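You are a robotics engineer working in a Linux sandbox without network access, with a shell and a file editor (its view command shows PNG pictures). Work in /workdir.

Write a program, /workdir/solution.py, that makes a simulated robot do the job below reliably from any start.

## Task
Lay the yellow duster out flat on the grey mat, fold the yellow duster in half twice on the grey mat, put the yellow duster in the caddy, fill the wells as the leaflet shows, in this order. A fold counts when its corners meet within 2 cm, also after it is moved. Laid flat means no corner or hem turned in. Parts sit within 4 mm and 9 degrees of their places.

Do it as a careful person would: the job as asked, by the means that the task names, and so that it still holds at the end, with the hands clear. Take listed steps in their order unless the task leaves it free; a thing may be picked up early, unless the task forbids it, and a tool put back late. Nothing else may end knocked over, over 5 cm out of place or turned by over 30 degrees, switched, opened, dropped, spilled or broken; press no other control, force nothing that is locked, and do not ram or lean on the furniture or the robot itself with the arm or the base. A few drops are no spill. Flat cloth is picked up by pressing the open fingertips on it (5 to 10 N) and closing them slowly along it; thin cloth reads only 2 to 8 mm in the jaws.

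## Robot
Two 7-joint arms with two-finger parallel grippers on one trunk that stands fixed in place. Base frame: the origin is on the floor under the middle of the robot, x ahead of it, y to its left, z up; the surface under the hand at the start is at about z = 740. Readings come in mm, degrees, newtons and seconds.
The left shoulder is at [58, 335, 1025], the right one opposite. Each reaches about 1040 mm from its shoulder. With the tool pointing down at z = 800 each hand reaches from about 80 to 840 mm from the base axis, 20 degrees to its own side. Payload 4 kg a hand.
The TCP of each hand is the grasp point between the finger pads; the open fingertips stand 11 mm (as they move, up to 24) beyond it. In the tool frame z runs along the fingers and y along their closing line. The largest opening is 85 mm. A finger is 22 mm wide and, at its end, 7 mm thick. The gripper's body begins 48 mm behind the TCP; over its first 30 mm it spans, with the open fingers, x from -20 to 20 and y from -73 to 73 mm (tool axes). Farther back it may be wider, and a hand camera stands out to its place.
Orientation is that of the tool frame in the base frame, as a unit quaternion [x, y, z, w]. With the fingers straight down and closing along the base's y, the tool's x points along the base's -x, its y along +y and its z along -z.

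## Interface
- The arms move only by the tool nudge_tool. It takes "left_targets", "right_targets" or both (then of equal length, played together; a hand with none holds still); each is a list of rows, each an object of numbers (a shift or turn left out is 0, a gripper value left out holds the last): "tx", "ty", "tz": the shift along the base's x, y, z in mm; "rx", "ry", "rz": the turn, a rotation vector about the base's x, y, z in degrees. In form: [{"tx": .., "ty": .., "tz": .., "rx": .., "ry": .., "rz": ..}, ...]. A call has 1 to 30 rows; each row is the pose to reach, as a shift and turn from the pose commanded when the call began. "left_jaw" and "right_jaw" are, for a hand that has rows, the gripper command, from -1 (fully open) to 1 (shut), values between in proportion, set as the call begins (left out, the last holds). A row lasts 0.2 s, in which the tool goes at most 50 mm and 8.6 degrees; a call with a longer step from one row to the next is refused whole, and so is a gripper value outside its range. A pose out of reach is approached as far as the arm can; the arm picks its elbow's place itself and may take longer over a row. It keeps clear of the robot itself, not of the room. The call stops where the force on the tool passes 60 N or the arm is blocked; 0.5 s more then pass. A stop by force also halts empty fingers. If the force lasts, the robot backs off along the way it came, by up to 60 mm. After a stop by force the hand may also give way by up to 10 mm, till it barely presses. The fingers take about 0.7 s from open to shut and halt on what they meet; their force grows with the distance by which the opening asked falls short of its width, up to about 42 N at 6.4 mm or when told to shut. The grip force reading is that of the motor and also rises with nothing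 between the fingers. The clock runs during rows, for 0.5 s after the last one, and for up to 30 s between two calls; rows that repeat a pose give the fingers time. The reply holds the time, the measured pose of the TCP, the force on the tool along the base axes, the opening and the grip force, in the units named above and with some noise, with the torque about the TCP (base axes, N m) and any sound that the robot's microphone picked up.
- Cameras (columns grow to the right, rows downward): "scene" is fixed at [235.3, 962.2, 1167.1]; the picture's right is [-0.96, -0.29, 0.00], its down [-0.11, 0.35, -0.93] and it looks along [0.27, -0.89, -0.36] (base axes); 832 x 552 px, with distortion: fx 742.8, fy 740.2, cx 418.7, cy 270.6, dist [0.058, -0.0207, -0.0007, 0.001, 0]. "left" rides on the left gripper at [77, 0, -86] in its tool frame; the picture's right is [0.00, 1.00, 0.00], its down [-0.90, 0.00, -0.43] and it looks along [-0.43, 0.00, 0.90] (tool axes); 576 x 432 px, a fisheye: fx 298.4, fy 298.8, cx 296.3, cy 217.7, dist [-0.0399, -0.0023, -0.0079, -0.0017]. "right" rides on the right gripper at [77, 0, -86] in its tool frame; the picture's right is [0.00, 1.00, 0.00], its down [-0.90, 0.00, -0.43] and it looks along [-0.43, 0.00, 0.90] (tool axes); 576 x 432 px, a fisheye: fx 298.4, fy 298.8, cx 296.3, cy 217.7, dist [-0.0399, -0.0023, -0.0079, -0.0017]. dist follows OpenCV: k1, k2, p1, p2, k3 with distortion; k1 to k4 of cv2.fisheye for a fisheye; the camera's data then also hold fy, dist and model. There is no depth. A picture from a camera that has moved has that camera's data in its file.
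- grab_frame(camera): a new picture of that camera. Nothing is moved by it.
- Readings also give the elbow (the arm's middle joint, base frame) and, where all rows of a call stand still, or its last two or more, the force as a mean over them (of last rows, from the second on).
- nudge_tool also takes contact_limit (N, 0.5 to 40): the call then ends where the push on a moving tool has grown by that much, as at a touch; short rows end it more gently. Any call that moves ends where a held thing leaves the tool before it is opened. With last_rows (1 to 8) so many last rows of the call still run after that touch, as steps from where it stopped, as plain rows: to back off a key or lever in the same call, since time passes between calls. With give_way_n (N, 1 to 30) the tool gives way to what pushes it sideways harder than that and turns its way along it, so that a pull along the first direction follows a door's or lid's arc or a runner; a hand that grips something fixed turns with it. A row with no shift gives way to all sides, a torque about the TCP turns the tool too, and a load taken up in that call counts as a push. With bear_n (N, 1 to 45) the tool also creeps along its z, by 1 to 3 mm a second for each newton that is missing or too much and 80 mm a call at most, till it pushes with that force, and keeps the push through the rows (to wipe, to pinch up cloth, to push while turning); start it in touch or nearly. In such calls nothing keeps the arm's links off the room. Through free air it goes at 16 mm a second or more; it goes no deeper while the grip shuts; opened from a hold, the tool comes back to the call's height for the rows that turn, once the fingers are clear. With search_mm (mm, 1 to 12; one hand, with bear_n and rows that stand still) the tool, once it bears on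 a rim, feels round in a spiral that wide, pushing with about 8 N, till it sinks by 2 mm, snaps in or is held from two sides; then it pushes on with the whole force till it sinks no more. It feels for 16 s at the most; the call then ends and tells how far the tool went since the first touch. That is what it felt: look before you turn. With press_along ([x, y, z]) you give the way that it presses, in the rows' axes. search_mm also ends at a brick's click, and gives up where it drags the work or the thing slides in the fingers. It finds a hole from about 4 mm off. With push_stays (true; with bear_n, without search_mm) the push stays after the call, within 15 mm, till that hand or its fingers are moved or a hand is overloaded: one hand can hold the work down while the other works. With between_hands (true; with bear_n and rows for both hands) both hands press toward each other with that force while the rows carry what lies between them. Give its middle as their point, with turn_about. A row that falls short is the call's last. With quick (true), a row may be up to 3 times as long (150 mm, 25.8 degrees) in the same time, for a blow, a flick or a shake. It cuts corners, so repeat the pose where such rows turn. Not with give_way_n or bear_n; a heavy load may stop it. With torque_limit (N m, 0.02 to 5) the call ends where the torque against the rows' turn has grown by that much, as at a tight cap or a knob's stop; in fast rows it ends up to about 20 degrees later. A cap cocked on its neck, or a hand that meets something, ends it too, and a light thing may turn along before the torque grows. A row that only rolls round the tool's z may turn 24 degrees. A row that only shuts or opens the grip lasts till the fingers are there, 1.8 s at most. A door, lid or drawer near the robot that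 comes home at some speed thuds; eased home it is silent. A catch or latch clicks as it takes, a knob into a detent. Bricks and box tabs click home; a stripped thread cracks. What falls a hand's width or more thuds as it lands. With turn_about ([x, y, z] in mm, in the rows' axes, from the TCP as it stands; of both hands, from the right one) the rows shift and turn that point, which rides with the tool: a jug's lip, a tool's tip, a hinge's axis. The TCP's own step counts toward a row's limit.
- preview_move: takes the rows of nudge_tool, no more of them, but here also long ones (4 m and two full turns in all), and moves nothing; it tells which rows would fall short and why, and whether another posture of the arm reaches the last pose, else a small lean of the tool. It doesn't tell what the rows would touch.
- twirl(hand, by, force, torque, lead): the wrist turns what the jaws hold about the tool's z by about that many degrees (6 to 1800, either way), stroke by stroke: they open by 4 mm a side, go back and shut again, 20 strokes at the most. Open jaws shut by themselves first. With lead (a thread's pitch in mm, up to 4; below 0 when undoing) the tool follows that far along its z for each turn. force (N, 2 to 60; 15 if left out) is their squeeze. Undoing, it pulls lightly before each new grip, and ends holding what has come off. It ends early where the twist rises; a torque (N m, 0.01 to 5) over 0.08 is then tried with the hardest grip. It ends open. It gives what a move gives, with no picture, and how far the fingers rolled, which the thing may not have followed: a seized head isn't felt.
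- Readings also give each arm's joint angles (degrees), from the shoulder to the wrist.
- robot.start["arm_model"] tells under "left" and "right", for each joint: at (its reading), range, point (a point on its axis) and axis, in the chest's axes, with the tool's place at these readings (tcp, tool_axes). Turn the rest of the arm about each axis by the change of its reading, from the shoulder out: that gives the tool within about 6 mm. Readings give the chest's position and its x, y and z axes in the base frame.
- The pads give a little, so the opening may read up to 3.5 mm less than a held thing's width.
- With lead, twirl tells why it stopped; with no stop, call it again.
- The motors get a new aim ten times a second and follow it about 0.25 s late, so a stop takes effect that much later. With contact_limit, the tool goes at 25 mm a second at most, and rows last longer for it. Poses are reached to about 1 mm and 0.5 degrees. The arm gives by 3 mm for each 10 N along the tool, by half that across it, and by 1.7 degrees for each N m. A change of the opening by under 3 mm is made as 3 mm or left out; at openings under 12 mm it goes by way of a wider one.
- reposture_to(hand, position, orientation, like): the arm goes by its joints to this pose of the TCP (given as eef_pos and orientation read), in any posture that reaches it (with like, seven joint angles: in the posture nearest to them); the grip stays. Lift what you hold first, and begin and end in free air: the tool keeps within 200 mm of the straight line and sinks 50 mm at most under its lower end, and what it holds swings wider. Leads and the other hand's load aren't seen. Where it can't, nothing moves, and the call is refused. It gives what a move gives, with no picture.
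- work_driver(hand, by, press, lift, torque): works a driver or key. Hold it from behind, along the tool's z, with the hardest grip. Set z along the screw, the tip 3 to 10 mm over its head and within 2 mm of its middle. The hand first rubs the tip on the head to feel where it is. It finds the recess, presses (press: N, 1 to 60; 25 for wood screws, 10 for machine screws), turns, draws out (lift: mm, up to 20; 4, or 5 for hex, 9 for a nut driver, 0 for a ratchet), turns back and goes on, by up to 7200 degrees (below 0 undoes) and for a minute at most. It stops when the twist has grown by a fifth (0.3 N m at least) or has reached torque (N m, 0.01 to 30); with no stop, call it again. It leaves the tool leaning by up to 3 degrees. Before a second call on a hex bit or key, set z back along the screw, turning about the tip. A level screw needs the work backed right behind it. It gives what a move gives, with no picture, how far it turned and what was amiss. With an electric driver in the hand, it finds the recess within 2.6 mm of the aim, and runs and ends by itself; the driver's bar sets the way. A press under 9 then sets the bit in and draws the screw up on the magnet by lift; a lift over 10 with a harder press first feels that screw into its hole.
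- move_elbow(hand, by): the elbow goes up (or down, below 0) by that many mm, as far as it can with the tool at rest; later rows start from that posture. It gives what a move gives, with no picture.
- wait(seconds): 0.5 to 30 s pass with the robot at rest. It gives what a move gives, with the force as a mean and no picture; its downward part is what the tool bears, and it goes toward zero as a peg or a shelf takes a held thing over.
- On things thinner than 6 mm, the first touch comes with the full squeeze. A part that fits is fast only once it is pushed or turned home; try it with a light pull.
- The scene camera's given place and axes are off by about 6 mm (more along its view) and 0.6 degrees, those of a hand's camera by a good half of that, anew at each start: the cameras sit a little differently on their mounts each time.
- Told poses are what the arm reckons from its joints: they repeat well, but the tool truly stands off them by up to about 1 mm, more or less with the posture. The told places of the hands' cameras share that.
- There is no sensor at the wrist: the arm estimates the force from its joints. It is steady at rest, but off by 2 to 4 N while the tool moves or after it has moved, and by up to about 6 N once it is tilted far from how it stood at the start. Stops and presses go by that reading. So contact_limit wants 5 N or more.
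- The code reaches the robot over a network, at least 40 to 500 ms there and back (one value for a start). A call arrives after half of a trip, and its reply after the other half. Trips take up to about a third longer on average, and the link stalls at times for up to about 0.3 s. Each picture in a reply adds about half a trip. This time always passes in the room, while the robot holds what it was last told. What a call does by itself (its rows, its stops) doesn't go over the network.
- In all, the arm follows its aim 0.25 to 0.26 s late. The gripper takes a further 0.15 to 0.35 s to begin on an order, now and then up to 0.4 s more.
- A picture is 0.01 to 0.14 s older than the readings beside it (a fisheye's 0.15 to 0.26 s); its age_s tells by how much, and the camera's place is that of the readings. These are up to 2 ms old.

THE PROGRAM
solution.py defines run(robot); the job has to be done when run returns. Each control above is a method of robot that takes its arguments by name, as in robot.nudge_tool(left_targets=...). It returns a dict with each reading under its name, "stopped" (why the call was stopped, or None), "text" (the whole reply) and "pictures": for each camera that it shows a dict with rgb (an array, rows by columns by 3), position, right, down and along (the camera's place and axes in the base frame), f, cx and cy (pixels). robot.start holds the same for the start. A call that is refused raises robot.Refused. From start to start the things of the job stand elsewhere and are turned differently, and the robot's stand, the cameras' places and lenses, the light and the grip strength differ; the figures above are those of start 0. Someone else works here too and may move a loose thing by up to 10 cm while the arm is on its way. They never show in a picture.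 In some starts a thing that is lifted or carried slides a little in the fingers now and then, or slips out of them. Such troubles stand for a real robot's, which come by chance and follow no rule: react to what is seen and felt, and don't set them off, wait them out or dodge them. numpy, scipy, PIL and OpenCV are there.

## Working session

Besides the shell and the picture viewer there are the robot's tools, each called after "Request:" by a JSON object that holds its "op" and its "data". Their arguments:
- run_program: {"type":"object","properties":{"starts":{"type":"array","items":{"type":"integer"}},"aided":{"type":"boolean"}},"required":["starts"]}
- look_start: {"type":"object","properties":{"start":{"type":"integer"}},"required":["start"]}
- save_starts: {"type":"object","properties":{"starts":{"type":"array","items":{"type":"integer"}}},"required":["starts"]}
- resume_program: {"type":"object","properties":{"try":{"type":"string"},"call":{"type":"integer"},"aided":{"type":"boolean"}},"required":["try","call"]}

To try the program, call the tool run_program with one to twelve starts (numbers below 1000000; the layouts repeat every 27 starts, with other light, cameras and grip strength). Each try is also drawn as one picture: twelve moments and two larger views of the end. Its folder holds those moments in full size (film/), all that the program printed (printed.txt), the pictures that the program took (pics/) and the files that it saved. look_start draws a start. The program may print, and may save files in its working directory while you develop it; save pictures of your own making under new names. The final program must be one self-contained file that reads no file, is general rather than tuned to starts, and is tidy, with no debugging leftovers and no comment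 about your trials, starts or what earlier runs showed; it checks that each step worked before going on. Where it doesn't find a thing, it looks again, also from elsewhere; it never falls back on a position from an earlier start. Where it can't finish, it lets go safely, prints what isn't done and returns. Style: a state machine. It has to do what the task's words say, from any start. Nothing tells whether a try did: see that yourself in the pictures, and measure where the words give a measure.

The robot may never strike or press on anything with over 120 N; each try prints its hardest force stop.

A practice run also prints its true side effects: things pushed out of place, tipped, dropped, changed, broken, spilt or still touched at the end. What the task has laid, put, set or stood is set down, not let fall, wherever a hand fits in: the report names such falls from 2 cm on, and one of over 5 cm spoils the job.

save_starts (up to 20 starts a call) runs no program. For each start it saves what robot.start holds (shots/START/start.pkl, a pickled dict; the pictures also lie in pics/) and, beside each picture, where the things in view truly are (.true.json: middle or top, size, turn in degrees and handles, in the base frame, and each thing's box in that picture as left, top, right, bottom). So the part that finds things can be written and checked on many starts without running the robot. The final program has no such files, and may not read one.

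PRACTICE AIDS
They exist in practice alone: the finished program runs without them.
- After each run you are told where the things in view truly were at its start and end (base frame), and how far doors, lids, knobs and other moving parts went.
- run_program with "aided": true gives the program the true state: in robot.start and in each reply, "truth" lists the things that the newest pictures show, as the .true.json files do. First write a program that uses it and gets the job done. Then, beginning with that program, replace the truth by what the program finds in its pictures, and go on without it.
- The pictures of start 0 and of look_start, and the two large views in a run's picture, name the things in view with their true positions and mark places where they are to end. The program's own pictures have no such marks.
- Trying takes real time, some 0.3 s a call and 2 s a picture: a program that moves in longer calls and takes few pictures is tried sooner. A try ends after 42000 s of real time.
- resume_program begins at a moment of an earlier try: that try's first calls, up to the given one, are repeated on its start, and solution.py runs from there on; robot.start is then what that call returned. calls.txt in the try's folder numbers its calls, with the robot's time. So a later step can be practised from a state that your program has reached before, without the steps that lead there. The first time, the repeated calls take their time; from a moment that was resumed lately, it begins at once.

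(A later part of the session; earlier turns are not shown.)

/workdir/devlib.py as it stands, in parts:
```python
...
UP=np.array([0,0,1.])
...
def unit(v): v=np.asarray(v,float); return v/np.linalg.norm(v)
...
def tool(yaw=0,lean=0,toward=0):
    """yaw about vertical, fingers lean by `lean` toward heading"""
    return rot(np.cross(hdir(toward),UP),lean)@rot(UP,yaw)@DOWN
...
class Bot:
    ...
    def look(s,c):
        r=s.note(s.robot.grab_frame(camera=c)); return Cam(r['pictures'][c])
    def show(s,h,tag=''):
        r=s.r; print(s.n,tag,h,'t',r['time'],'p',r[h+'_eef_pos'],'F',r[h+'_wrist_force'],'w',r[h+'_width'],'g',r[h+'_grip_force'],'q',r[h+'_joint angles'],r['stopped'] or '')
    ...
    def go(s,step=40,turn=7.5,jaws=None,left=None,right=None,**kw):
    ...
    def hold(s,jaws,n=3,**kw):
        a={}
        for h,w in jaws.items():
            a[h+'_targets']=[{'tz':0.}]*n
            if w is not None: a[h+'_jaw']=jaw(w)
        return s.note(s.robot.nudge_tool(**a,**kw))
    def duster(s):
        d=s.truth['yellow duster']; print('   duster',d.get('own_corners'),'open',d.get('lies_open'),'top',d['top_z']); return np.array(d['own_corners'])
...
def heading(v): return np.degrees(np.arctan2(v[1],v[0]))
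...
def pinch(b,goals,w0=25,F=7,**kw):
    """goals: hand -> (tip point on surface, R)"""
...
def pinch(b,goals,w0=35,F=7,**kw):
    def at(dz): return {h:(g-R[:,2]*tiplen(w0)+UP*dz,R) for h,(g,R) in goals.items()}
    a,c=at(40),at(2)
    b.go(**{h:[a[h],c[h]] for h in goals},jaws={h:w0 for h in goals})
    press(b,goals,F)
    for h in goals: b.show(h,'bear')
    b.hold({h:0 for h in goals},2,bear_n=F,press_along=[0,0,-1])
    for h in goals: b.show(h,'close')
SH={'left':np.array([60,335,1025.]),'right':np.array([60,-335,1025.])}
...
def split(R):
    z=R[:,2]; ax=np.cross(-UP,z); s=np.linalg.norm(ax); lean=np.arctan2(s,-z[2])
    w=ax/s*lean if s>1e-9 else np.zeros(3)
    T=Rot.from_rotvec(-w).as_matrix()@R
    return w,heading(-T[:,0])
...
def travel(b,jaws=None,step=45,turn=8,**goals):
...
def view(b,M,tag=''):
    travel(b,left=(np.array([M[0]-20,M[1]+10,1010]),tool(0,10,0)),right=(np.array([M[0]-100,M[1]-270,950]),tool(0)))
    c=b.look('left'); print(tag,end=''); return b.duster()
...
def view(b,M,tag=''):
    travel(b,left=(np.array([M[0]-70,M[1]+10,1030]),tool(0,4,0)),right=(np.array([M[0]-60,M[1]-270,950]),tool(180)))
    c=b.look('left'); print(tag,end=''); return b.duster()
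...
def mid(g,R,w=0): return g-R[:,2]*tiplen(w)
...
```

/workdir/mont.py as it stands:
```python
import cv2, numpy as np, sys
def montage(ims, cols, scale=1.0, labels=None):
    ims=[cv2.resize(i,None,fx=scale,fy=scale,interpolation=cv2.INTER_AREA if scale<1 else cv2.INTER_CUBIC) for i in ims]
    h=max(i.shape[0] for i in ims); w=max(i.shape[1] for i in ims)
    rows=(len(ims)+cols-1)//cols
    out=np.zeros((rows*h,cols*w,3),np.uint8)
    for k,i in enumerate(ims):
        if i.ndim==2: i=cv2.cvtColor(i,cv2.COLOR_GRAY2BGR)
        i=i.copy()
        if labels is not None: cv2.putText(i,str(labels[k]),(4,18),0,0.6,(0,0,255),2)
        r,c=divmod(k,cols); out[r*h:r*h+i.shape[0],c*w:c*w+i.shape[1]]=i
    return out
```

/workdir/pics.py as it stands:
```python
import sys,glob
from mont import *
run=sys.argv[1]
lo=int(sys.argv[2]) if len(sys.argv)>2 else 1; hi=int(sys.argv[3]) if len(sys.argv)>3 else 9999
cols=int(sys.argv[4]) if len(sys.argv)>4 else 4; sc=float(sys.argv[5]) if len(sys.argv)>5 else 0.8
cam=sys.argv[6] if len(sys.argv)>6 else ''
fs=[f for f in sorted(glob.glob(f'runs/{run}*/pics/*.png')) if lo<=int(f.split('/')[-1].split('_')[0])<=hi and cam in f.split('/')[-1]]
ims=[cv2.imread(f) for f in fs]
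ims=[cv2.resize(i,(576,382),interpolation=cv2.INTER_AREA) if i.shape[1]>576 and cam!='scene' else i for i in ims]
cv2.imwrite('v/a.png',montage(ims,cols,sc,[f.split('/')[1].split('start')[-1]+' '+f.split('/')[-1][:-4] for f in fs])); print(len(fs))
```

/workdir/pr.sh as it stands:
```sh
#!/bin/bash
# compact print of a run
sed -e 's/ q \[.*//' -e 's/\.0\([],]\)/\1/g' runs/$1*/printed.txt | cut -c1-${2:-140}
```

View /workdir/v/a.png

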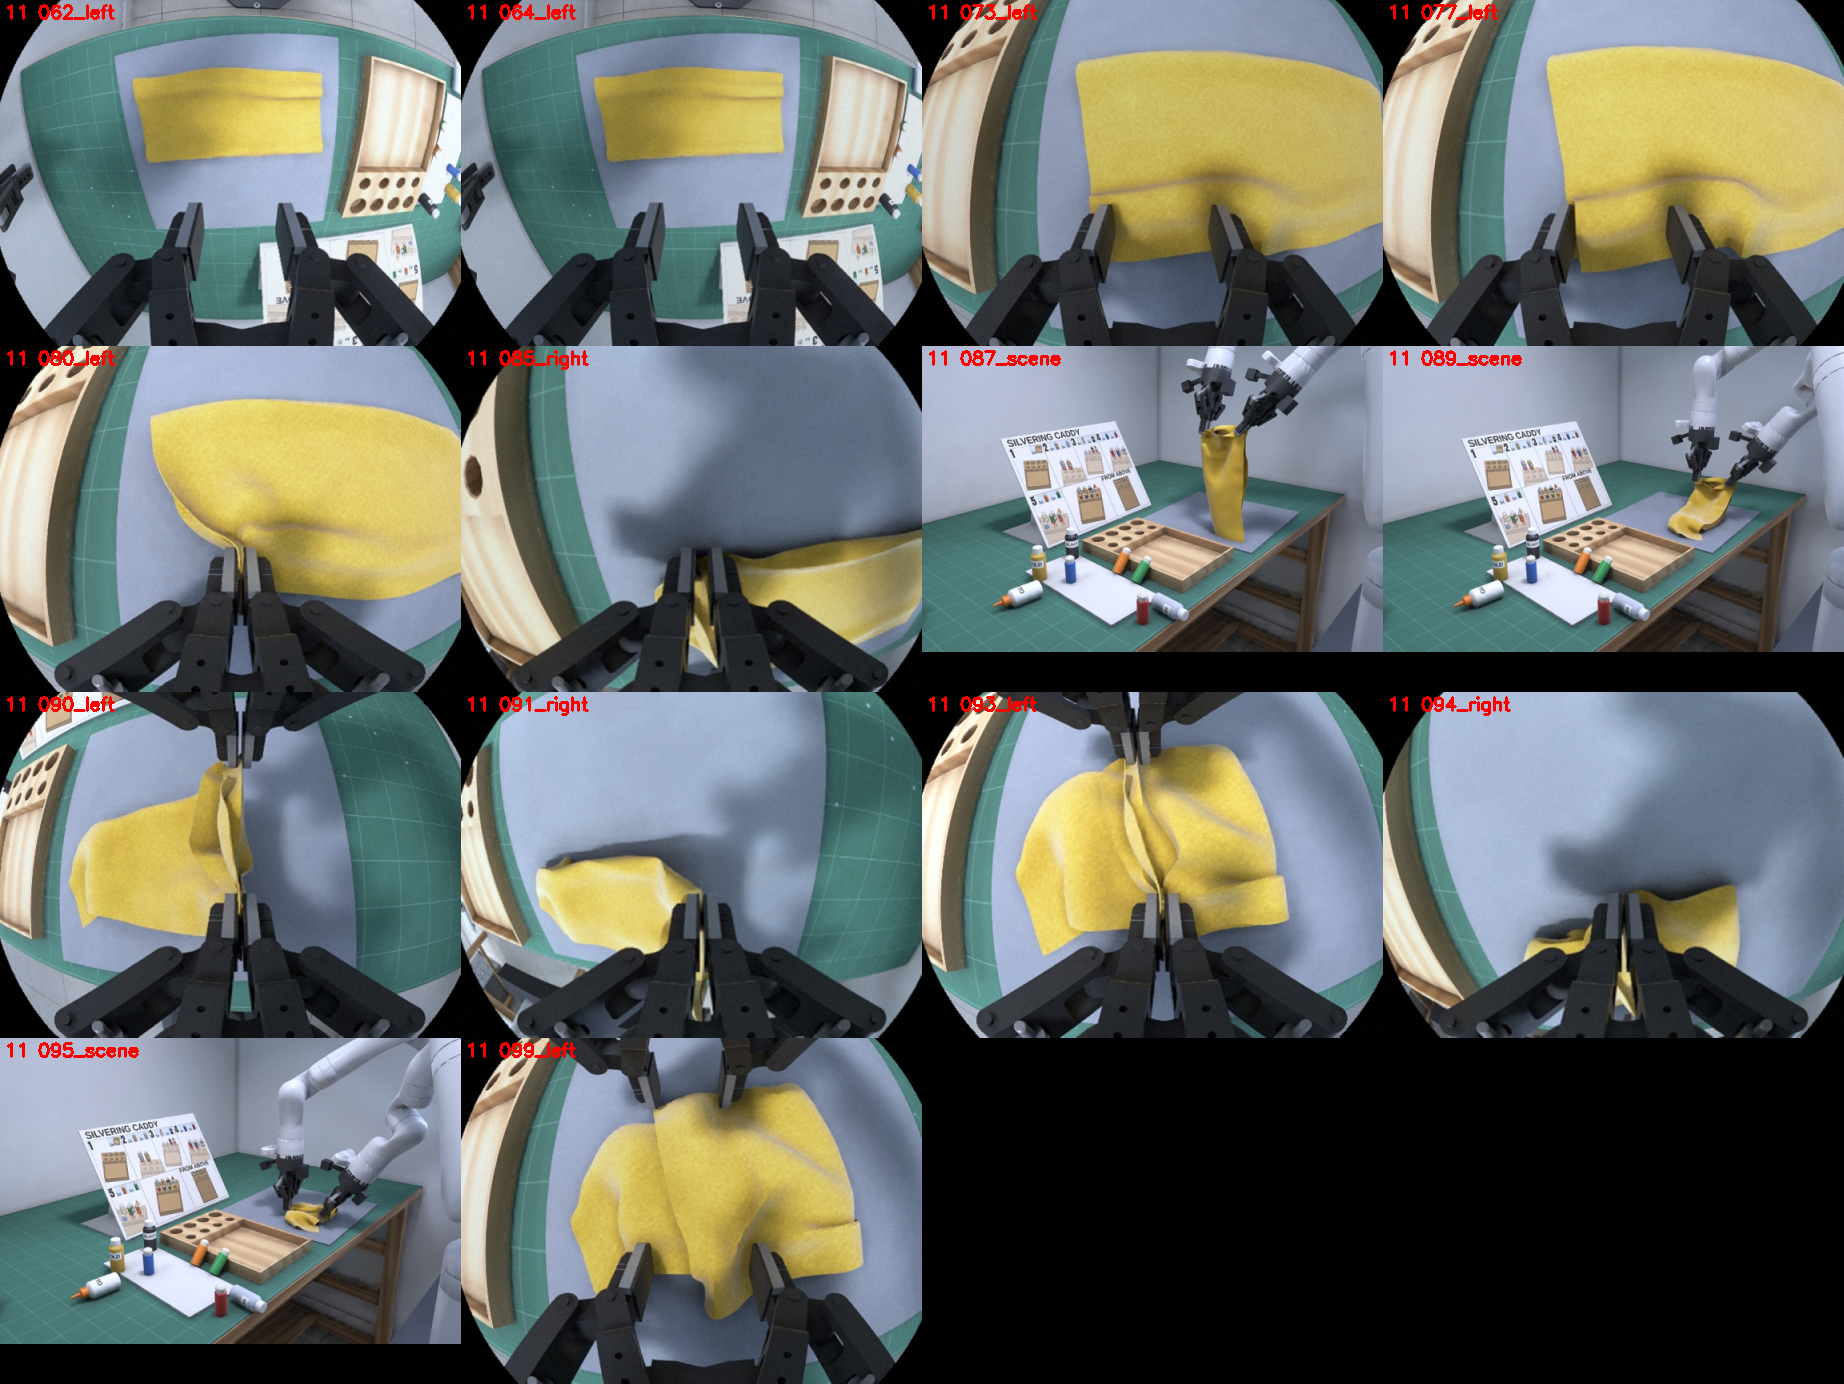

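View /workdir/start0/pics/000_scene.png

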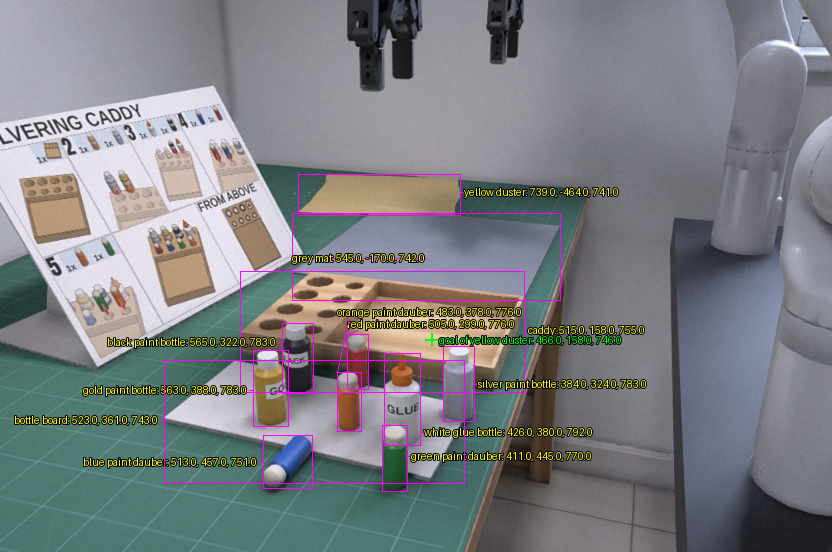

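```bash
cd /workdir; for r in 018 019 020; do echo "== $r"; tail -n +3 runs/${r}_start11/solution.py; ./pr.sh $r 150; done; cat runs/017_start11/calls.txt | cut -c1-110 | sed -n '22,50p'
```

```text
== 018
def run(robot):
    b=Bot(robot); b.hold({'left':None},1); b.look('left')
    M=np.array(b.truth['grey mat']['centre']); C=b.duster()
    fold2(b,M,C)
   duster [[471, -258, 745], [469, 41, 745], [469, 40, 746], [475, -259, 746]] open 0.51 top 762.0
5 bear left t 87.5 p [537.7, 12.2, 768] F [0.1, 1, 6.2] w 40.5 g 1.1
6 close left t 90.0 p [539, 12.4, 769.3] F [1.3, 1.3, 8.6] w 2.1 g 38.7
   duster [[522, -65, 745], [595, 70, 854], [512, 63, 993], [462, -19, 758]] open 0.16 top 1028.0
9  left t 94.0 p [535.4, 9.4, 1038.5] F [0.8, -0.8, -0.6] w 2.1 g 39.1
   duster [[523, -65, 745], [633, -67, 745], [510, -143, 805], [464, -20, 751]] open 0.35 top 851.0
   duster [[523, -65, 745], [634, -66, 746], [537, -120, 795], [464, -20, 751]] open 0.33 top 842.0
20 open left t 109.2 p [553.7, -144.2, 818.6] F [1.9, -0.5, 0.6] w 42.0 g 0.0
   duster [[523, -65, 745], [633, -65, 746], [507, -107, 748], [464, -20, 751]] open 0.34 top 804.0
folded   duster [[523, -65, 745], [633, -65, 746], [507, -107, 748], [464, -20, 751]] open 0.34 top 804.0
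== 019
def run(robot):
    b=Bot(robot); b.hold({'left':None},1); b.look('left')
    M=np.array(b.truth['grey mat']['centre']); C=b.duster()
    ey=unit((C[1]+C[2]-C[0]-C[3])*[1,1,0]); ex=np.cross(ey,UP); yw=heading(ex)
    E=(C[0]+C[1])/2; E[2]=745
    travel(b,left=(E+[0,250,200],tool(180)))
    touch(b,{'right':(E+ex*25+UP,tool(yw+180))},w=0,F=6); b.look('right')
    drag(b,{'right':ex*24},6); b.show('right','drag')
    rise(b,['right'],60); b.look('right')
    travel(b,right=(E+[-10,0,120],tool(yw+90))); b.look('right'); b.duster()
    R=tool(yw+180,7,yw)
    travel(b,right=(E+UP*90,R))
    pinch(b,{'right':(E+ex*3,R)},44,8); b.look('right')
    rise(b,['right'],60); b.look('right'); b.look('scene'); b.show('right'); b.duster()
   duster [[471, -258, 745], [469, 41, 745], [469, 40, 746], [475, -259, 746]] open 0.51 top 762.0
8 drag right t 92.3 p [517.9, -107.1, 769.4] F [-1.9, 0.2, 4.4] w 0.0 g 30.3
   duster [[471, -258, 745], [469, 41, 745], [471, 32, 748], [477, -251, 746]] open 0.48 top 763.0
15 bear right t 104.2 p [481, -107.5, 767.9] F [-0.7, -1.4, 9] w 44.1 g 0.9
16 close right t 110.2 p [481.7, -107.1, 770.2] F [2.1, -1.8, 7.1] w 4.5 g 5.7
20  right t 112.2 p [480.6, -108.3, 826.1] F [-0.2, 0.6, -3.3] w 1.5 g 38.9
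   duster [[471, -258, 745], [469, 41, 745], [441, -6, 745], [472, -244, 746]] open 0.5 top 806.0
== 020
def run(robot):
    b=Bot(robot); b.hold({'left':None},1); b.look('left')
    M=np.array(b.truth['grey mat']['centre']); C=b.duster()
    ey=unit((C[1]+C[2]-C[0]-C[3])*[1,1,0]); ex=np.cross(ey,UP); yw=heading(ex)
    E=(C[0]+C[3])/2+ex*65; E[2]=746; h='right'
    travel(b,left=(E+[0,400,150],tool(90,35,-90)))
    pinch2(b,h,E,-ey,tool(yw+180))
    rise(b,[h],60); b.look(h); b.look('left'); b.show(h); b.duster()
    M=M.copy(); M[2]=745; L=302-50; M=M+ex*((E-M)@ex); R=lambda l=0: tool(yw+180,l,yw-90)
    at=lambda y,z,l=0: (mid(M+ey*(-130+y)+UP*z,R(l)),R(l))
    b.go(right=[at(-10,100),at(-10,L+22)],step=20); b.look('scene'); b.look('left'); b.duster(); b.show(h)
    travel(b,left=(E+[0,500,200],None))
    b.go(right=[at(0,L+8),at(185,L-160)],step=15); b.look('scene'); b.look(h); C=b.duster()
   duster [[471, -258, 745], [469, 41, 745], [469, 40, 746], [475, -259, 746]] open 0.51 top 762.0
7 drag right t 88.7 p [538.6, -206.9, 766.2] F [0.9, -3, 6.5] w 52.8 g 2.5
   duster [[471, -258, 745], [469, 41, 745], [470, 40, 747], [480, -253, 746]] open 0.5 top 763.0
11 bear right t 92.5 p [538.3, -222.1, 765.7] F [-2.2, -0.9, 8.1] w 52.5 g 2.2
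14 close right t 96.8 p [540, -209.8, 769.5] F [0.5, 1.5, 8.3] w 9.3 g 38.4
   duster [[495, -249, 760], [469, 41, 745], [468, 39, 745], [501, -253, 759]] open 0.46 top 771.0
18  right t 98.3 p [537, -212.4, 824.2] F [0.8, 0.8, -0.8] w 8.7 g 37.6
   duster [[483, -236, 801], [470, 29, 745], [468, 25, 746], [492, -247, 804]] open 0.44 top 821.0
   duster [[499, -279, 1008], [507, -251, 755], [507, -239, 762], [508, -282, 1021]] open 0.09 top 1039.0
21  right t 102.2 p [538.1, -241.1, 1043.2] F [1.8, 0.6, -2.9] w 8.7 g 37.9
   duster [[485, -94, 806], [530, -259, 745], [511, -213, 745], [485, -72, 842]] open 0.27 top 861.0
22 39.4 s nudge_tool
23 40.8 s nudge_tool
24 41.7 s nudge_tool
25 42.0 s grab_frame
26 45.5 s nudge_tool
27 47.1 s nudge_tool
28 48.5 s nudge_tool
29 54.4 s nudge_tool
30 58.2 s nudge_tool
31 58.4 s grab_frame
32 62.9 s nudge_tool
33 63.2 s grab_frame
34 63.5 s grab_frame
35 63.9 s grab_frame
36 68.2 s nudge_tool
37 68.5 s grab_frame
38 68.8 s grab_frame
39 70.3 s nudge_tool
40 71.9 s nudge_tool
41 72.1 s grab_frame
42 72.5 s grab_frame
43 73.8 s nudge_tool
44 74.0 s grab_frame
45 77.5 s nudge_tool
46 77.8 s grab_frame
```

```bash
cd /workdir; cat > solution.py <<'E'
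import sys; sys.path.insert(0,'/workdir')
from devlib import *
def run(robot):
    b=Bot(robot); b.hold({'left':None},1); b.look('left')
    M=np.array(b.truth['grey mat']['centre']); C=b.duster()
    ex=unit((C[0]+C[1]-C[2]-C[3])*[1,1,0]); ey=np.cross(UP,ex); yw=heading(ex)
    sg={'left':1,'right':-1}; ic=16
    R=lambda h,l=0: tool(yw+180-90*sg[h],l,yw)
    g={'left':(C[1]+C[2])/2-ey*ic,'right':(C[0]+C[3])/2+ey*ic}
    for h in SH: g[h][2]=745
    travel(b,**{h:(g[h]+UP*80,R(h)) for h in SH})
    pinch(b,{h:(g[h],R(h)) for h in SH})
    M=M.copy(); M[2]=745; L=151-19
    at=lambda h,x,z,l=0: (mid(M+ex*x+ey*sg[h]*(151-ic-1)+UP*z,R(h,l)),R(h,l))
    b.go(**{h:[at(h,10,70),at(h,95,L+20)] for h in SH},step=20); b.look('scene'); b.look('left'); b.duster()
    b.go(**{h:[at(h,85,L+5),at(h,20,L-55,15)] for h in SH},step=12); b.look('scene'); b.duster()
    b.go(**{h:[at(h,-35,25,30),at(h,-60,8,35)] for h in SH},step=12,turn=5); b.look('scene'); b.look('left'); b.duster()
    b.hold({h:20 for h in SH},3); b.look('left'); b.duster()
    b.go(**{h:[at(h,-100,10,35),at(h,-110,60,20)] for h in SH},step=12,turn=5); b.look('scene')
    view(b,M,'folded')
E
```

```text
(no output)
```

Request:
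{"op": "resume_program", "data": {"try": "013_start11", "call": 23, "aided": true}}

```text
start 11: the program ran to its end; ended at 74 s after 20 calls; force stops 0; side effects: none; picture: runs/022_start11/film.png
truly, at the start (base frame, mm): yellow duster middle [735.0, -456.0, 741.0], its own corners [[940.0, -536.0, 741.0], [815.0, -261.0, 742.0], [538.0, -385.0, 741.0], [680.0, -540.0, 749.0]], 98% lying open; grey mat top [595.0, -100.0, 744.0], turned -86.0 degrees; caddy top [531.0, 220.0, 746.0], turned -90.0 degrees; caddy middle [580.0, 220.0, 755.0], turned -90.0 degrees; silver paint bottle middle [399.0, 395.0, 755.0], turned -94.0 degrees; gold paint bottle middle [690.0, 477.0, 783.0], turned -159.0 degrees; black paint bottle middle [715.0, 368.0, 783.0], turned -123.0 degrees; white glue bottle middle [648.0, 558.0, 757.0], turned -7.0 degrees; red paint dauber middle [423.0, 445.0, 770.0], turned -60.0 degrees; blue paint dauber middle [628.0, 443.0, 776.0], turned 170.0 degrees; green paint dauber middle [520.0, 338.0, 769.0], turned 103.0 degrees; orange paint dauber middle [580.0, 337.0, 770.0], turned 56.0 degrees; grey mat middle [595.0, -100.0, 742.0], turned -86.0 degrees; bottle board middle [595.0, 422.0, 743.0], turned -93.0 degrees
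truly, at the end (base frame, mm): yellow duster middle [608.0, -50.0, 752.0], its own corners [[745.0, -189.0, 745.0], [645.0, 88.0, 749.0], [651.0, 84.0, 745.0], [488.0, -126.0, 745.0]], 54% lying open; grey mat top [595.0, -100.0, 744.0], turned -86.0 degrees; caddy top [531.0, 220.0, 746.0], turned -90.0 degrees; caddy middle [580.0, 220.0, 755.0], turned -90.0 degrees; silver paint bottle middle [399.0, 395.0, 755.0], turned -94.0 degrees; gold paint bottle middle [690.0, 477.0, 783.0], turned -159.0 degrees; black paint bottle middle [715.0, 368.0, 783.0], turned -123.0 degrees; white glue bottle middle [648.0, 558.0, 757.0], turned -7.0 degrees; red paint dauber middle [423.0, 445.0, 770.0], turned -60.0 degrees; blue paint dauber middle [628.0, 443.0, 776.0], turned 170.0 degrees; green paint dauber middle [520.0, 338.0, 769.0], turned 103.0 degrees; orange paint dauber middle [580.0, 337.0, 770.0], turned 56.0 degrees; grey mat middle [595.0, -100.0, 742.0], turned -86.0 degrees
   duster [[754.0, -247.0, 745.0], [736.0, 54.0, 746.0], [439.0, 46.0, 745.0], [454.0, -250.0, 745.0]] open 1.0 top 749.0
5 bear left t 48.5 p [589.1, 34.3, 768.0] F [-1.0, 2.2, 7.2] w 37.2 g 1.0 q [27.2, 56.3, -3.7, 69.1, 3.6, 54.7, 57.3] 
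5 bear right t 48.5 p [603.9, -231.4, 768.0] F [-2.5, -0.4, 8.2] w 37.5 g 0.9 q [2.1, 51.6, -14.6, 82.6, 15.7, 47.7, 69.4] 
6 close left t 54.5 p [589.0, 33.1, 769.3] F [1.8, 0.3, 6.2] w 2.1 g 12.9 q [27.4, 56.0, -3.6, 69.6, 3.8, 54.0, 57.1] 
6 close right t 54.5 p [604.1, -231.5, 769.2] F [-0.7, 0.3, 7.0] w 0.0 g 1.2 q [2.0, 51.3, -14.7, 83.0, 15.8, 47.2, 69.4] 
   duster [[750.0, -241.0, 745.0], [719.0, 56.0, 745.0], [470.0, 60.0, 745.0], [459.0, -238.0, 745.0]] open 0.93 top 794.0
   duster [[739.0, -220.0, 745.0], [669.0, 51.0, 751.0], [665.0, 75.0, 758.0], [488.0, -126.0, 745.0]] open 0.57 top 833.0
   duster [[745.0, -190.0, 745.0], [644.0, 88.0, 752.0], [650.0, 85.0, 747.0], [488.0, -126.0, 745.0]] open 0.53 top 776.0
   duster [[745.0, -190.0, 745.0], [645.0, 87.0, 749.0], [651.0, 84.0, 745.0], [488.0, -126.0, 744.0]] open 0.54 top 778.0
folded   duster [[745.0, -189.0, 745.0], [645.0, 88.0, 749.0], [651.0, 84.0, 745.0], [488.0, -126.0, 745.0]] open 0.54 top 778.0
```

```bash
cd /workdir; python pics.py 022 1 999 4 0.8; sed -n '23,34p' runs/022_start11/calls.txt
```

```text
9
23 40.8 s nudge_tool
24 41.7 s nudge_tool
25 42.0 s grab_frame
26 45.5 s nudge_tool
27 47.2 s nudge_tool
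28 48.5 s nudge_tool
29 54.5 s nudge_tool
30 55.8 s nudge_tool
31 56.0 s grab_frame
32 56.4 s grab_frame
33 61.1 s nudge_tool
34 61.4 s grab_frame
```

View /workdir/v/a.png

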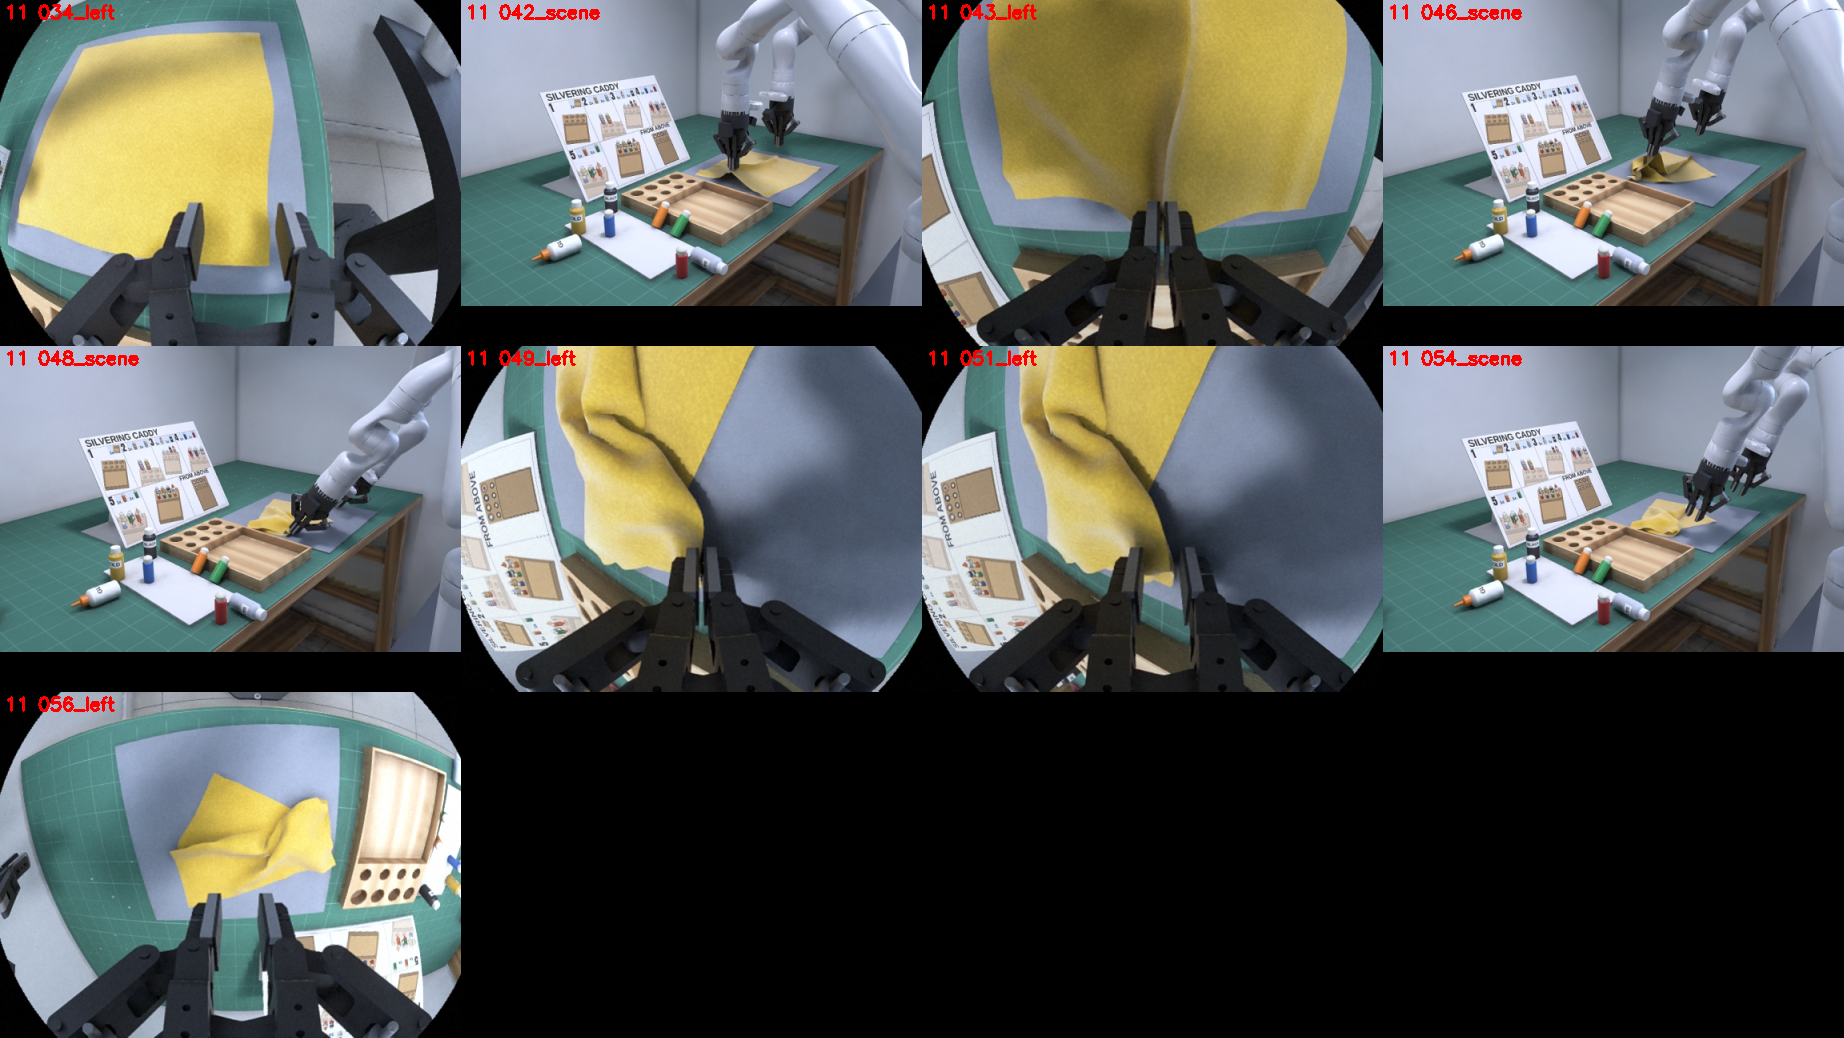

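```bash
cd /workdir; cat > solution.py <<'E'
import sys; sys.path.insert(0,'/workdir')
from devlib import *
def run(robot):
    b=Bot(robot); b.look('right'); b.look('left')
    for w in (30,22,14,0):
        b.hold({h:w for h in SH},2,bear_n=7,press_along=[0,0,-1])
        for h in SH: b.show(h,str(w))
        print(b.r['text'][:400] if w==0 else '')
        b.look('right'); b.look('left'); b.duster()
E
```

```text
(no output)
```

Request:
{"op": "resume_program", "data": {"try": "022_start11", "call": 28, "aided": true}}

```text
start 11: the program ran to its end; ended at 60 s after 14 calls; force stops 0; side effects: sk cloth is still touched; picture: runs/023_start11/film.png
truly, at the start (base frame, mm): yellow duster middle [735.0, -456.0, 741.0], its own corners [[940.0, -536.0, 741.0], [815.0, -261.0, 742.0], [538.0, -385.0, 741.0], [680.0, -540.0, 749.0]], 98% lying open; grey mat top [595.0, -100.0, 744.0], turned -86.0 degrees; caddy top [531.0, 220.0, 746.0], turned -90.0 degrees; caddy middle [580.0, 220.0, 755.0], turned -90.0 degrees; silver paint bottle middle [399.0, 395.0, 755.0], turned -94.0 degrees; gold paint bottle middle [690.0, 477.0, 783.0], turned -159.0 degrees; black paint bottle middle [715.0, 368.0, 783.0], turned -123.0 degrees; white glue bottle middle [648.0, 558.0, 757.0], turned -7.0 degrees; red paint dauber middle [423.0, 445.0, 770.0], turned -60.0 degrees; blue paint dauber middle [628.0, 443.0, 776.0], turned 170.0 degrees; green paint dauber middle [520.0, 338.0, 769.0], turned 103.0 degrees; orange paint dauber middle [580.0, 337.0, 770.0], turned 56.0 degrees; grey mat middle [595.0, -100.0, 742.0], turned -86.0 degrees; bottle board middle [595.0, 422.0, 743.0], turned -93.0 degrees
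truly, at the end (base frame, mm): yellow duster middle [593.0, -99.0, 745.0], its own corners [[749.0, -244.0, 745.0], [722.0, 54.0, 745.0], [453.0, 47.0, 745.0], [466.0, -253.0, 745.0]], 95% lying open; grey mat top [595.0, -100.0, 744.0], turned -86.0 degrees; caddy top [531.0, 220.0, 746.0], turned -90.0 degrees; caddy middle [580.0, 220.0, 755.0], turned -90.0 degrees; silver paint bottle middle [399.0, 395.0, 755.0], turned -94.0 degrees; gold paint bottle middle [690.0, 477.0, 783.0], turned -159.0 degrees; black paint bottle middle [715.0, 368.0, 783.0], turned -123.0 degrees; white glue bottle middle [648.0, 558.0, 757.0], turned -7.0 degrees; red paint dauber middle [423.0, 445.0, 770.0], turned -60.0 degrees; blue paint dauber middle [628.0, 443.0, 776.0], turned 170.0 degrees; green paint dauber middle [520.0, 338.0, 769.0], turned 103.0 degrees; orange paint dauber middle [580.0, 337.0, 770.0], turned 56.0 degrees; grey mat middle [595.0, -100.0, 742.0], turned -86.0 degrees; caddy leaflet middle [908.0, 171.0, 873.0], turned -87.0 degrees; bottle board middle [595.0, 422.0, 743.0], turned -93.0 degrees
3 30 left t 51.4 p [588.6, 34.0, 768.6] F [-0.3, 1.9, 7.1] w 30.0 g 2.5 q [27.3, 56.2, -3.6, 69.1, 3.6, 54.7, 57.2] 
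3 30 right t 51.4 p [604.2, -231.3, 768.6] F [-0.7, 0.2, 7.8] w 30.0 g 0.1 q [2.2, 51.6, -14.6, 82.5, 15.8, 47.9, 69.3] 

   duster [[754.0, -247.0, 745.0], [736.0, 54.0, 746.0], [440.0, 46.0, 745.0], [456.0, -250.0, 745.0]] open 1.0 top 748.0
6 22 left t 53.7 p [588.0, 33.7, 769.1] F [-0.9, 0.5, 8.0] w 20.7 g 2.8 q [27.3, 56.1, -3.7, 69.4, 3.6, 54.4, 57.2] 
6 22 right t 53.7 p [603.9, -231.3, 769.5] F [-0.3, -1.4, 6.2] w 21.6 g 4.0 q [2.1, 51.5, -14.6, 82.6, 15.8, 47.8, 69.4] 

   duster [[750.0, -248.0, 745.0], [734.0, 52.0, 746.0], [443.0, 46.0, 745.0], [460.0, -251.0, 745.0]] open 1.0 top 752.0
9 14 left t 56.0 p [589.1, 33.2, 769.2] F [0.2, 0.5, 6.5] w 14.4 g 2.5 q [27.4, 56.1, -3.6, 69.2, 3.6, 54.5, 57.2] 
9 14 right t 56.0 p [603.6, -231.9, 769.4] F [-1.5, -0.4, 7.3] w 14.4 g 2.8 q [2.1, 51.4, -14.5, 82.7, 15.7, 47.7, 69.1] 

   duster [[747.0, -249.0, 745.0], [731.0, 50.0, 746.0], [448.0, 45.0, 745.0], [466.0, -253.0, 745.0]] open 0.98 top 754.0
12 0 left t 59.1 p [588.8, 32.7, 769.2] F [0.9, 0.1, 7.0] w 2.1 g 38.8 q [27.5, 56.1, -3.6, 69.3, 3.7, 54.4, 57.0] 
12 0 right t 59.1 p [604.0, -231.5, 768.9] F [-3.2, -1.9, 6.9] w 0.0 g 27.4 q [2.2, 51.4, -14.4, 82.8, 15.8, 47.5, 69.0] 
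time: 59.1
left_eef_pos: [588.8, 32.7, 769.2]
left_orientation: [0.715, -0.699, 0.003, -0.002]
left_wrist_force: [0.9, 0.1, 7.0]
left_mean force: [0.84, 0.11, 7.04]
left_torque: [-0.13, 0.18, 0.13]
left_width: 2.1
left_grip_force: 38.8
left_joint angles: [27.5, 56.1, -3.6, 69.3, 3.7, 54.4, 57.0]
left_elbow: [371.8, 174.1, 1259.9]
right_eef_pos: [604.0, -231.5, 768.9]
right_orientation: [0.7, 0.714
   duster [[749.0, -244.0, 745.0], [722.0, 54.0, 745.0], [453.0, 47.0, 745.0], [466.0, -253.0, 745.0]] open 0.95 top 756.0
```

```bash
cd /workdir; cat > crop.py <<'E'
import sys,glob
from mont import *
run=sys.argv[1]; x0,y0,x1,y1=map(int,sys.argv[2].split(',')); cols=int(sys.argv[3]); sc=float(sys.argv[4]); cam=sys.argv[5] if len(sys.argv)>5 else ''
lo=int(sys.argv[6]) if len(sys.argv)>6 else 1; hi=int(sys.argv[7]) if len(sys.argv)>7 else 9999
fs=[f for f in sorted(glob.glob(f'runs/{run}*/pics/*.png')) if lo<=int(f.split('/')[-1].split('_')[0])<=hi and any(c in f.split('/')[-1] for c in cam.split(','))]
ims=[cv2.imread(f)[y0:y1,x0:x1] for f in fs]
cv2.imwrite('v/a.png',montage(ims,cols,sc,[f.split('/')[-1][:-4] for f in fs])); print(len(fs))
E
python crop.py 023 170,150,420,380 4 1.6 left,right
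```

```text
10
```

View /workdir/v/a.png

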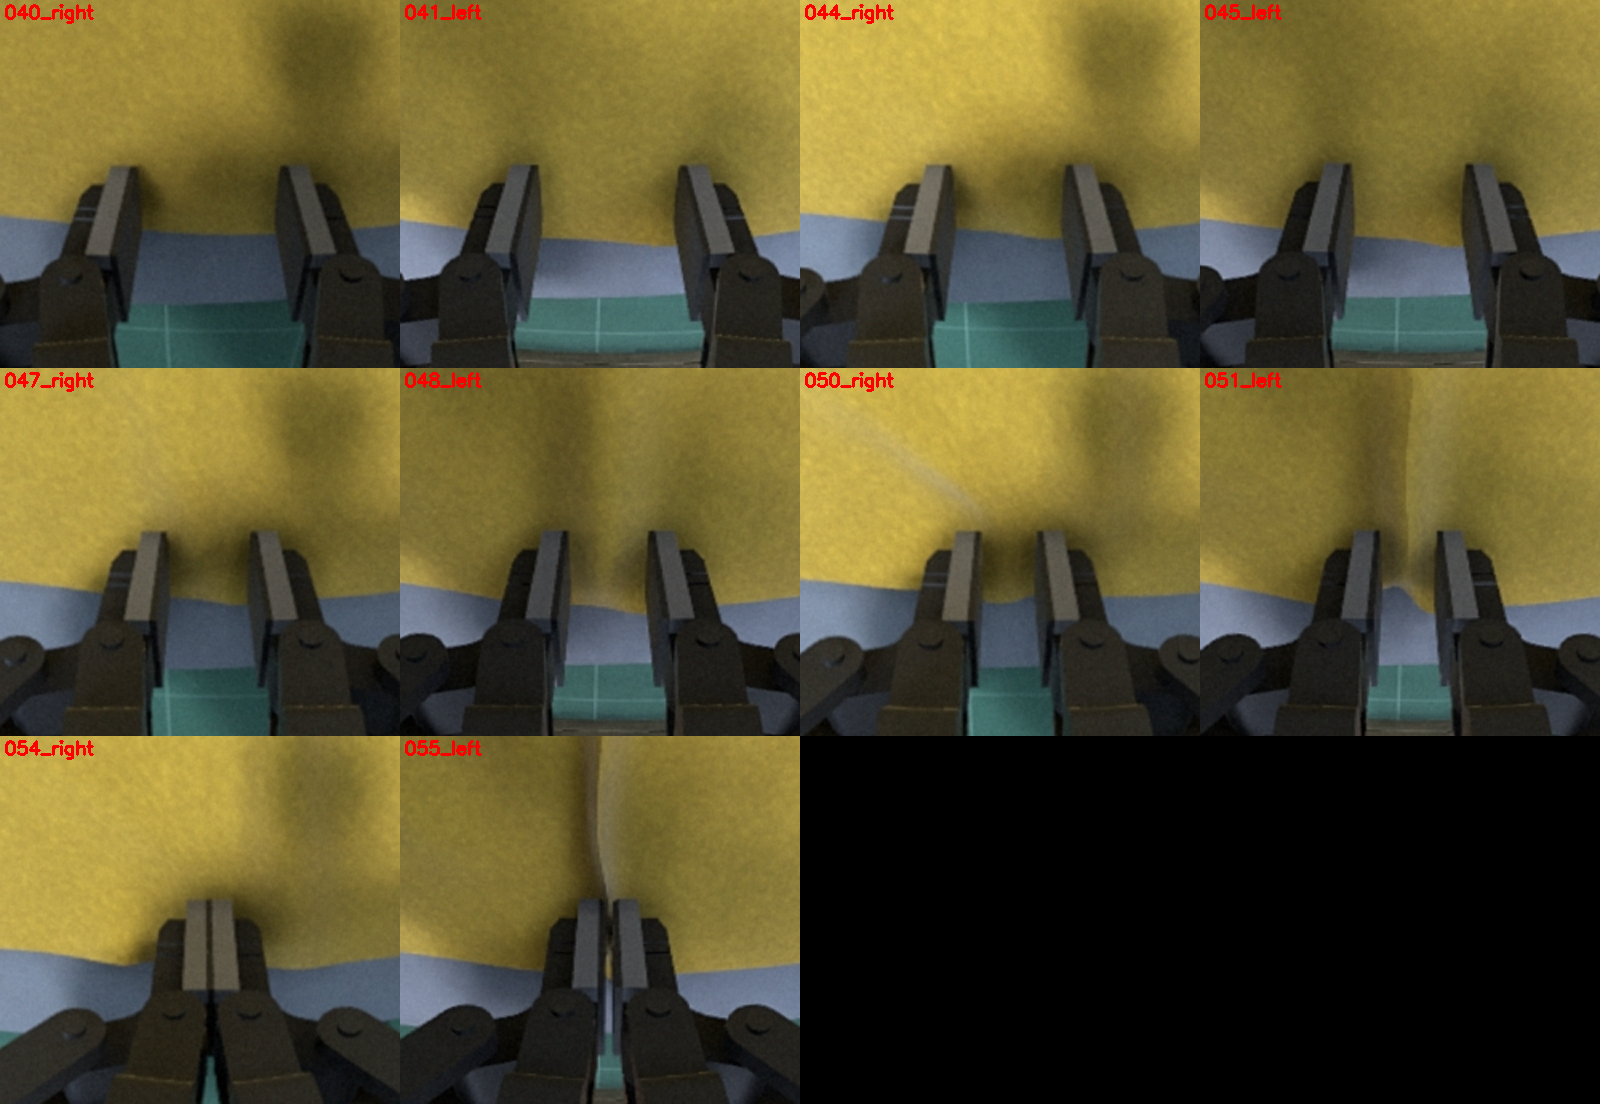

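```bash
cd /workdir; cat > solution.py <<'E'
import sys; sys.path.insert(0,'/workdir')
from devlib import *
def run(robot):
    b=Bot(robot); b.hold({'left':None},1); b.look('left')
    M=np.array(b.truth['grey mat']['centre']); C=b.duster()
    ex=unit((C[0]+C[1]-C[2]-C[3])*[1,1,0]); ey=np.cross(UP,ex); yw=heading(ex)
    sg={'left':1,'right':-1}; ic=22; w0=62
    R=lambda h,l=0: tool(yw+180-90*sg[h],l,yw)
    g={'left':(C[1]+C[2])/2-ey*ic,'right':(C[0]+C[3])/2+ey*ic}
    for h in SH: g[h][2]=745
    travel(b,**{h:(g[h]+UP*80,R(h)) for h in SH})
    pinch(b,{h:(g[h],R(h)) for h in SH},w0)
    b.look('left'); b.look('right')
    M=M.copy(); M[2]=745; L=151-w0/2
    at=lambda h,x,z,l=0: (mid(M+ex*x+ey*sg[h]*(151-ic-2)+UP*z,R(h,l)),R(h,l))
    b.go(**{h:[at(h,10,70),at(h,95,L+20)] for h in SH},step=20); b.look('scene'); b.look('left'); b.duster()
    b.go(**{h:[at(h,85,L+5),at(h,20,L-55,15)] for h in SH},step=12); b.look('scene'); b.duster()
    b.go(**{h:[at(h,-25,25,30),at(h,-50,8,35)] for h in SH},step=12,turn=5); b.look('scene'); b.look('left'); b.duster()
    b.hold({h:20 for h in SH},3); b.look('left'); b.duster()
    b.go(**{h:[at(h,-100,10,35),at(h,-110,60,20)] for h in SH},step=12,turn=5); b.look('scene')
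    view(b,M,'folded')
E
```

```text
(no output)
```

Request:
{"op": "resume_program", "data": {"try": "013_start11", "call": 23, "aided": true}}

```text
start 11: the program ran to its end; ended at 74 s after 22 calls; force stops 0; side effects: none; picture: runs/024_start11/film.png
truly, at the start (base frame, mm): yellow duster middle [735.0, -456.0, 741.0], its own corners [[940.0, -536.0, 741.0], [815.0, -261.0, 742.0], [538.0, -385.0, 741.0], [680.0, -540.0, 749.0]], 98% lying open; grey mat top [595.0, -100.0, 744.0], turned -86.0 degrees; caddy top [531.0, 220.0, 746.0], turned -90.0 degrees; caddy middle [580.0, 220.0, 755.0], turned -90.0 degrees; silver paint bottle middle [399.0, 395.0, 755.0], turned -94.0 degrees; gold paint bottle middle [690.0, 477.0, 783.0], turned -159.0 degrees; black paint bottle middle [715.0, 368.0, 783.0], turned -123.0 degrees; white glue bottle middle [648.0, 558.0, 757.0], turned -7.0 degrees; red paint dauber middle [423.0, 445.0, 770.0], turned -60.0 degrees; blue paint dauber middle [628.0, 443.0, 776.0], turned 170.0 degrees; green paint dauber middle [520.0, 338.0, 769.0], turned 103.0 degrees; orange paint dauber middle [580.0, 337.0, 770.0], turned 56.0 degrees; grey mat middle [595.0, -100.0, 742.0], turned -86.0 degrees; bottle board middle [595.0, 422.0, 743.0], turned -93.0 degrees
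truly, at the end (base frame, mm): yellow duster middle [607.0, -100.0, 747.0], its own corners [[665.0, -269.0, 758.0], [693.0, 29.0, 746.0], [658.0, 62.0, 746.0], [644.0, -230.0, 745.0]], 51% lying open; grey mat top [594.0, -100.0, 744.0], turned -86.0 degrees; caddy top [531.0, 220.0, 746.0], turned -90.0 degrees; caddy middle [580.0, 220.0, 755.0], turned -90.0 degrees; silver paint bottle middle [399.0, 395.0, 755.0], turned -94.0 degrees; gold paint bottle middle [690.0, 477.0, 783.0], turned -159.0 degrees; black paint bottle middle [715.0, 368.0, 783.0], turned -123.0 degrees; white glue bottle middle [648.0, 558.0, 757.0], turned -7.0 degrees; red paint dauber middle [423.0, 445.0, 770.0], turned -60.0 degrees; blue paint dauber middle [628.0, 443.0, 776.0], turned 170.0 degrees; green paint dauber middle [520.0, 338.0, 769.0], turned 103.0 degrees; orange paint dauber middle [580.0, 337.0, 770.0], turned 56.0 degrees; grey mat middle [594.0, -100.0, 742.0], turned -86.0 degrees
   duster [[754.0, -247.0, 745.0], [736.0, 54.0, 746.0], [439.0, 46.0, 745.0], [454.0, -250.0, 745.0]] open 1.0 top 749.0
5 bear left t 48.5 p [588.5, 27.7, 763.4] F [-0.6, 2.2, 7.3] w 62.4 g 1.9 q [28.1, 57.2, -3.4, 68.1, 3.8, 55.0, 56.8] 
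5 bear right t 48.5 p [604.2, -226.7, 763.1] F [-1.2, -0.9, 8.8] w 62.7 g 2.4 q [2.8, 52.3, -14.3, 82.1, 15.6, 47.7, 68.5] 
6 close left t 54.4 p [586.1, 25.9, 769.4] F [-2.2, -0.3, 6.7] w 2.1 g 15.3 q [28.4, 56.5, -3.4, 68.4, 3.9, 55.4, 56.6] 
6 close right t 54.4 p [606.6, -225.2, 769.1] F [3.0, 0.8, 8.1] w 2.1 g 7.7 q [2.7, 51.7, -14.5, 81.9, 15.6, 48.0, 68.6] 
   duster [[700.0, -267.0, 758.0], [728.0, 29.0, 745.0], [693.0, 57.0, 761.0], [650.0, -228.0, 745.0]] open 0.17 top 893.0
   duster [[687.0, -268.0, 745.0], [721.0, 23.0, 745.0], [680.0, 60.0, 745.0], [646.0, -230.0, 744.0]] open 0.34 top 822.0
   duster [[665.0, -269.0, 759.0], [693.0, 29.0, 746.0], [658.0, 63.0, 745.0], [644.0, -230.0, 745.0]] open 0.49 top 763.0
   duster [[665.0, -269.0, 758.0], [693.0, 29.0, 746.0], [658.0, 62.0, 746.0], [644.0, -230.0, 745.0]] open 0.51 top 761.0
folded   duster [[665.0, -269.0, 758.0], [693.0, 29.0, 746.0], [658.0, 62.0, 746.0], [644.0, -230.0, 745.0]] open 0.51 top 761.0
```

```bash
cd /workdir; python pics.py 024 35 999 4 0.75
```

```text
10
```

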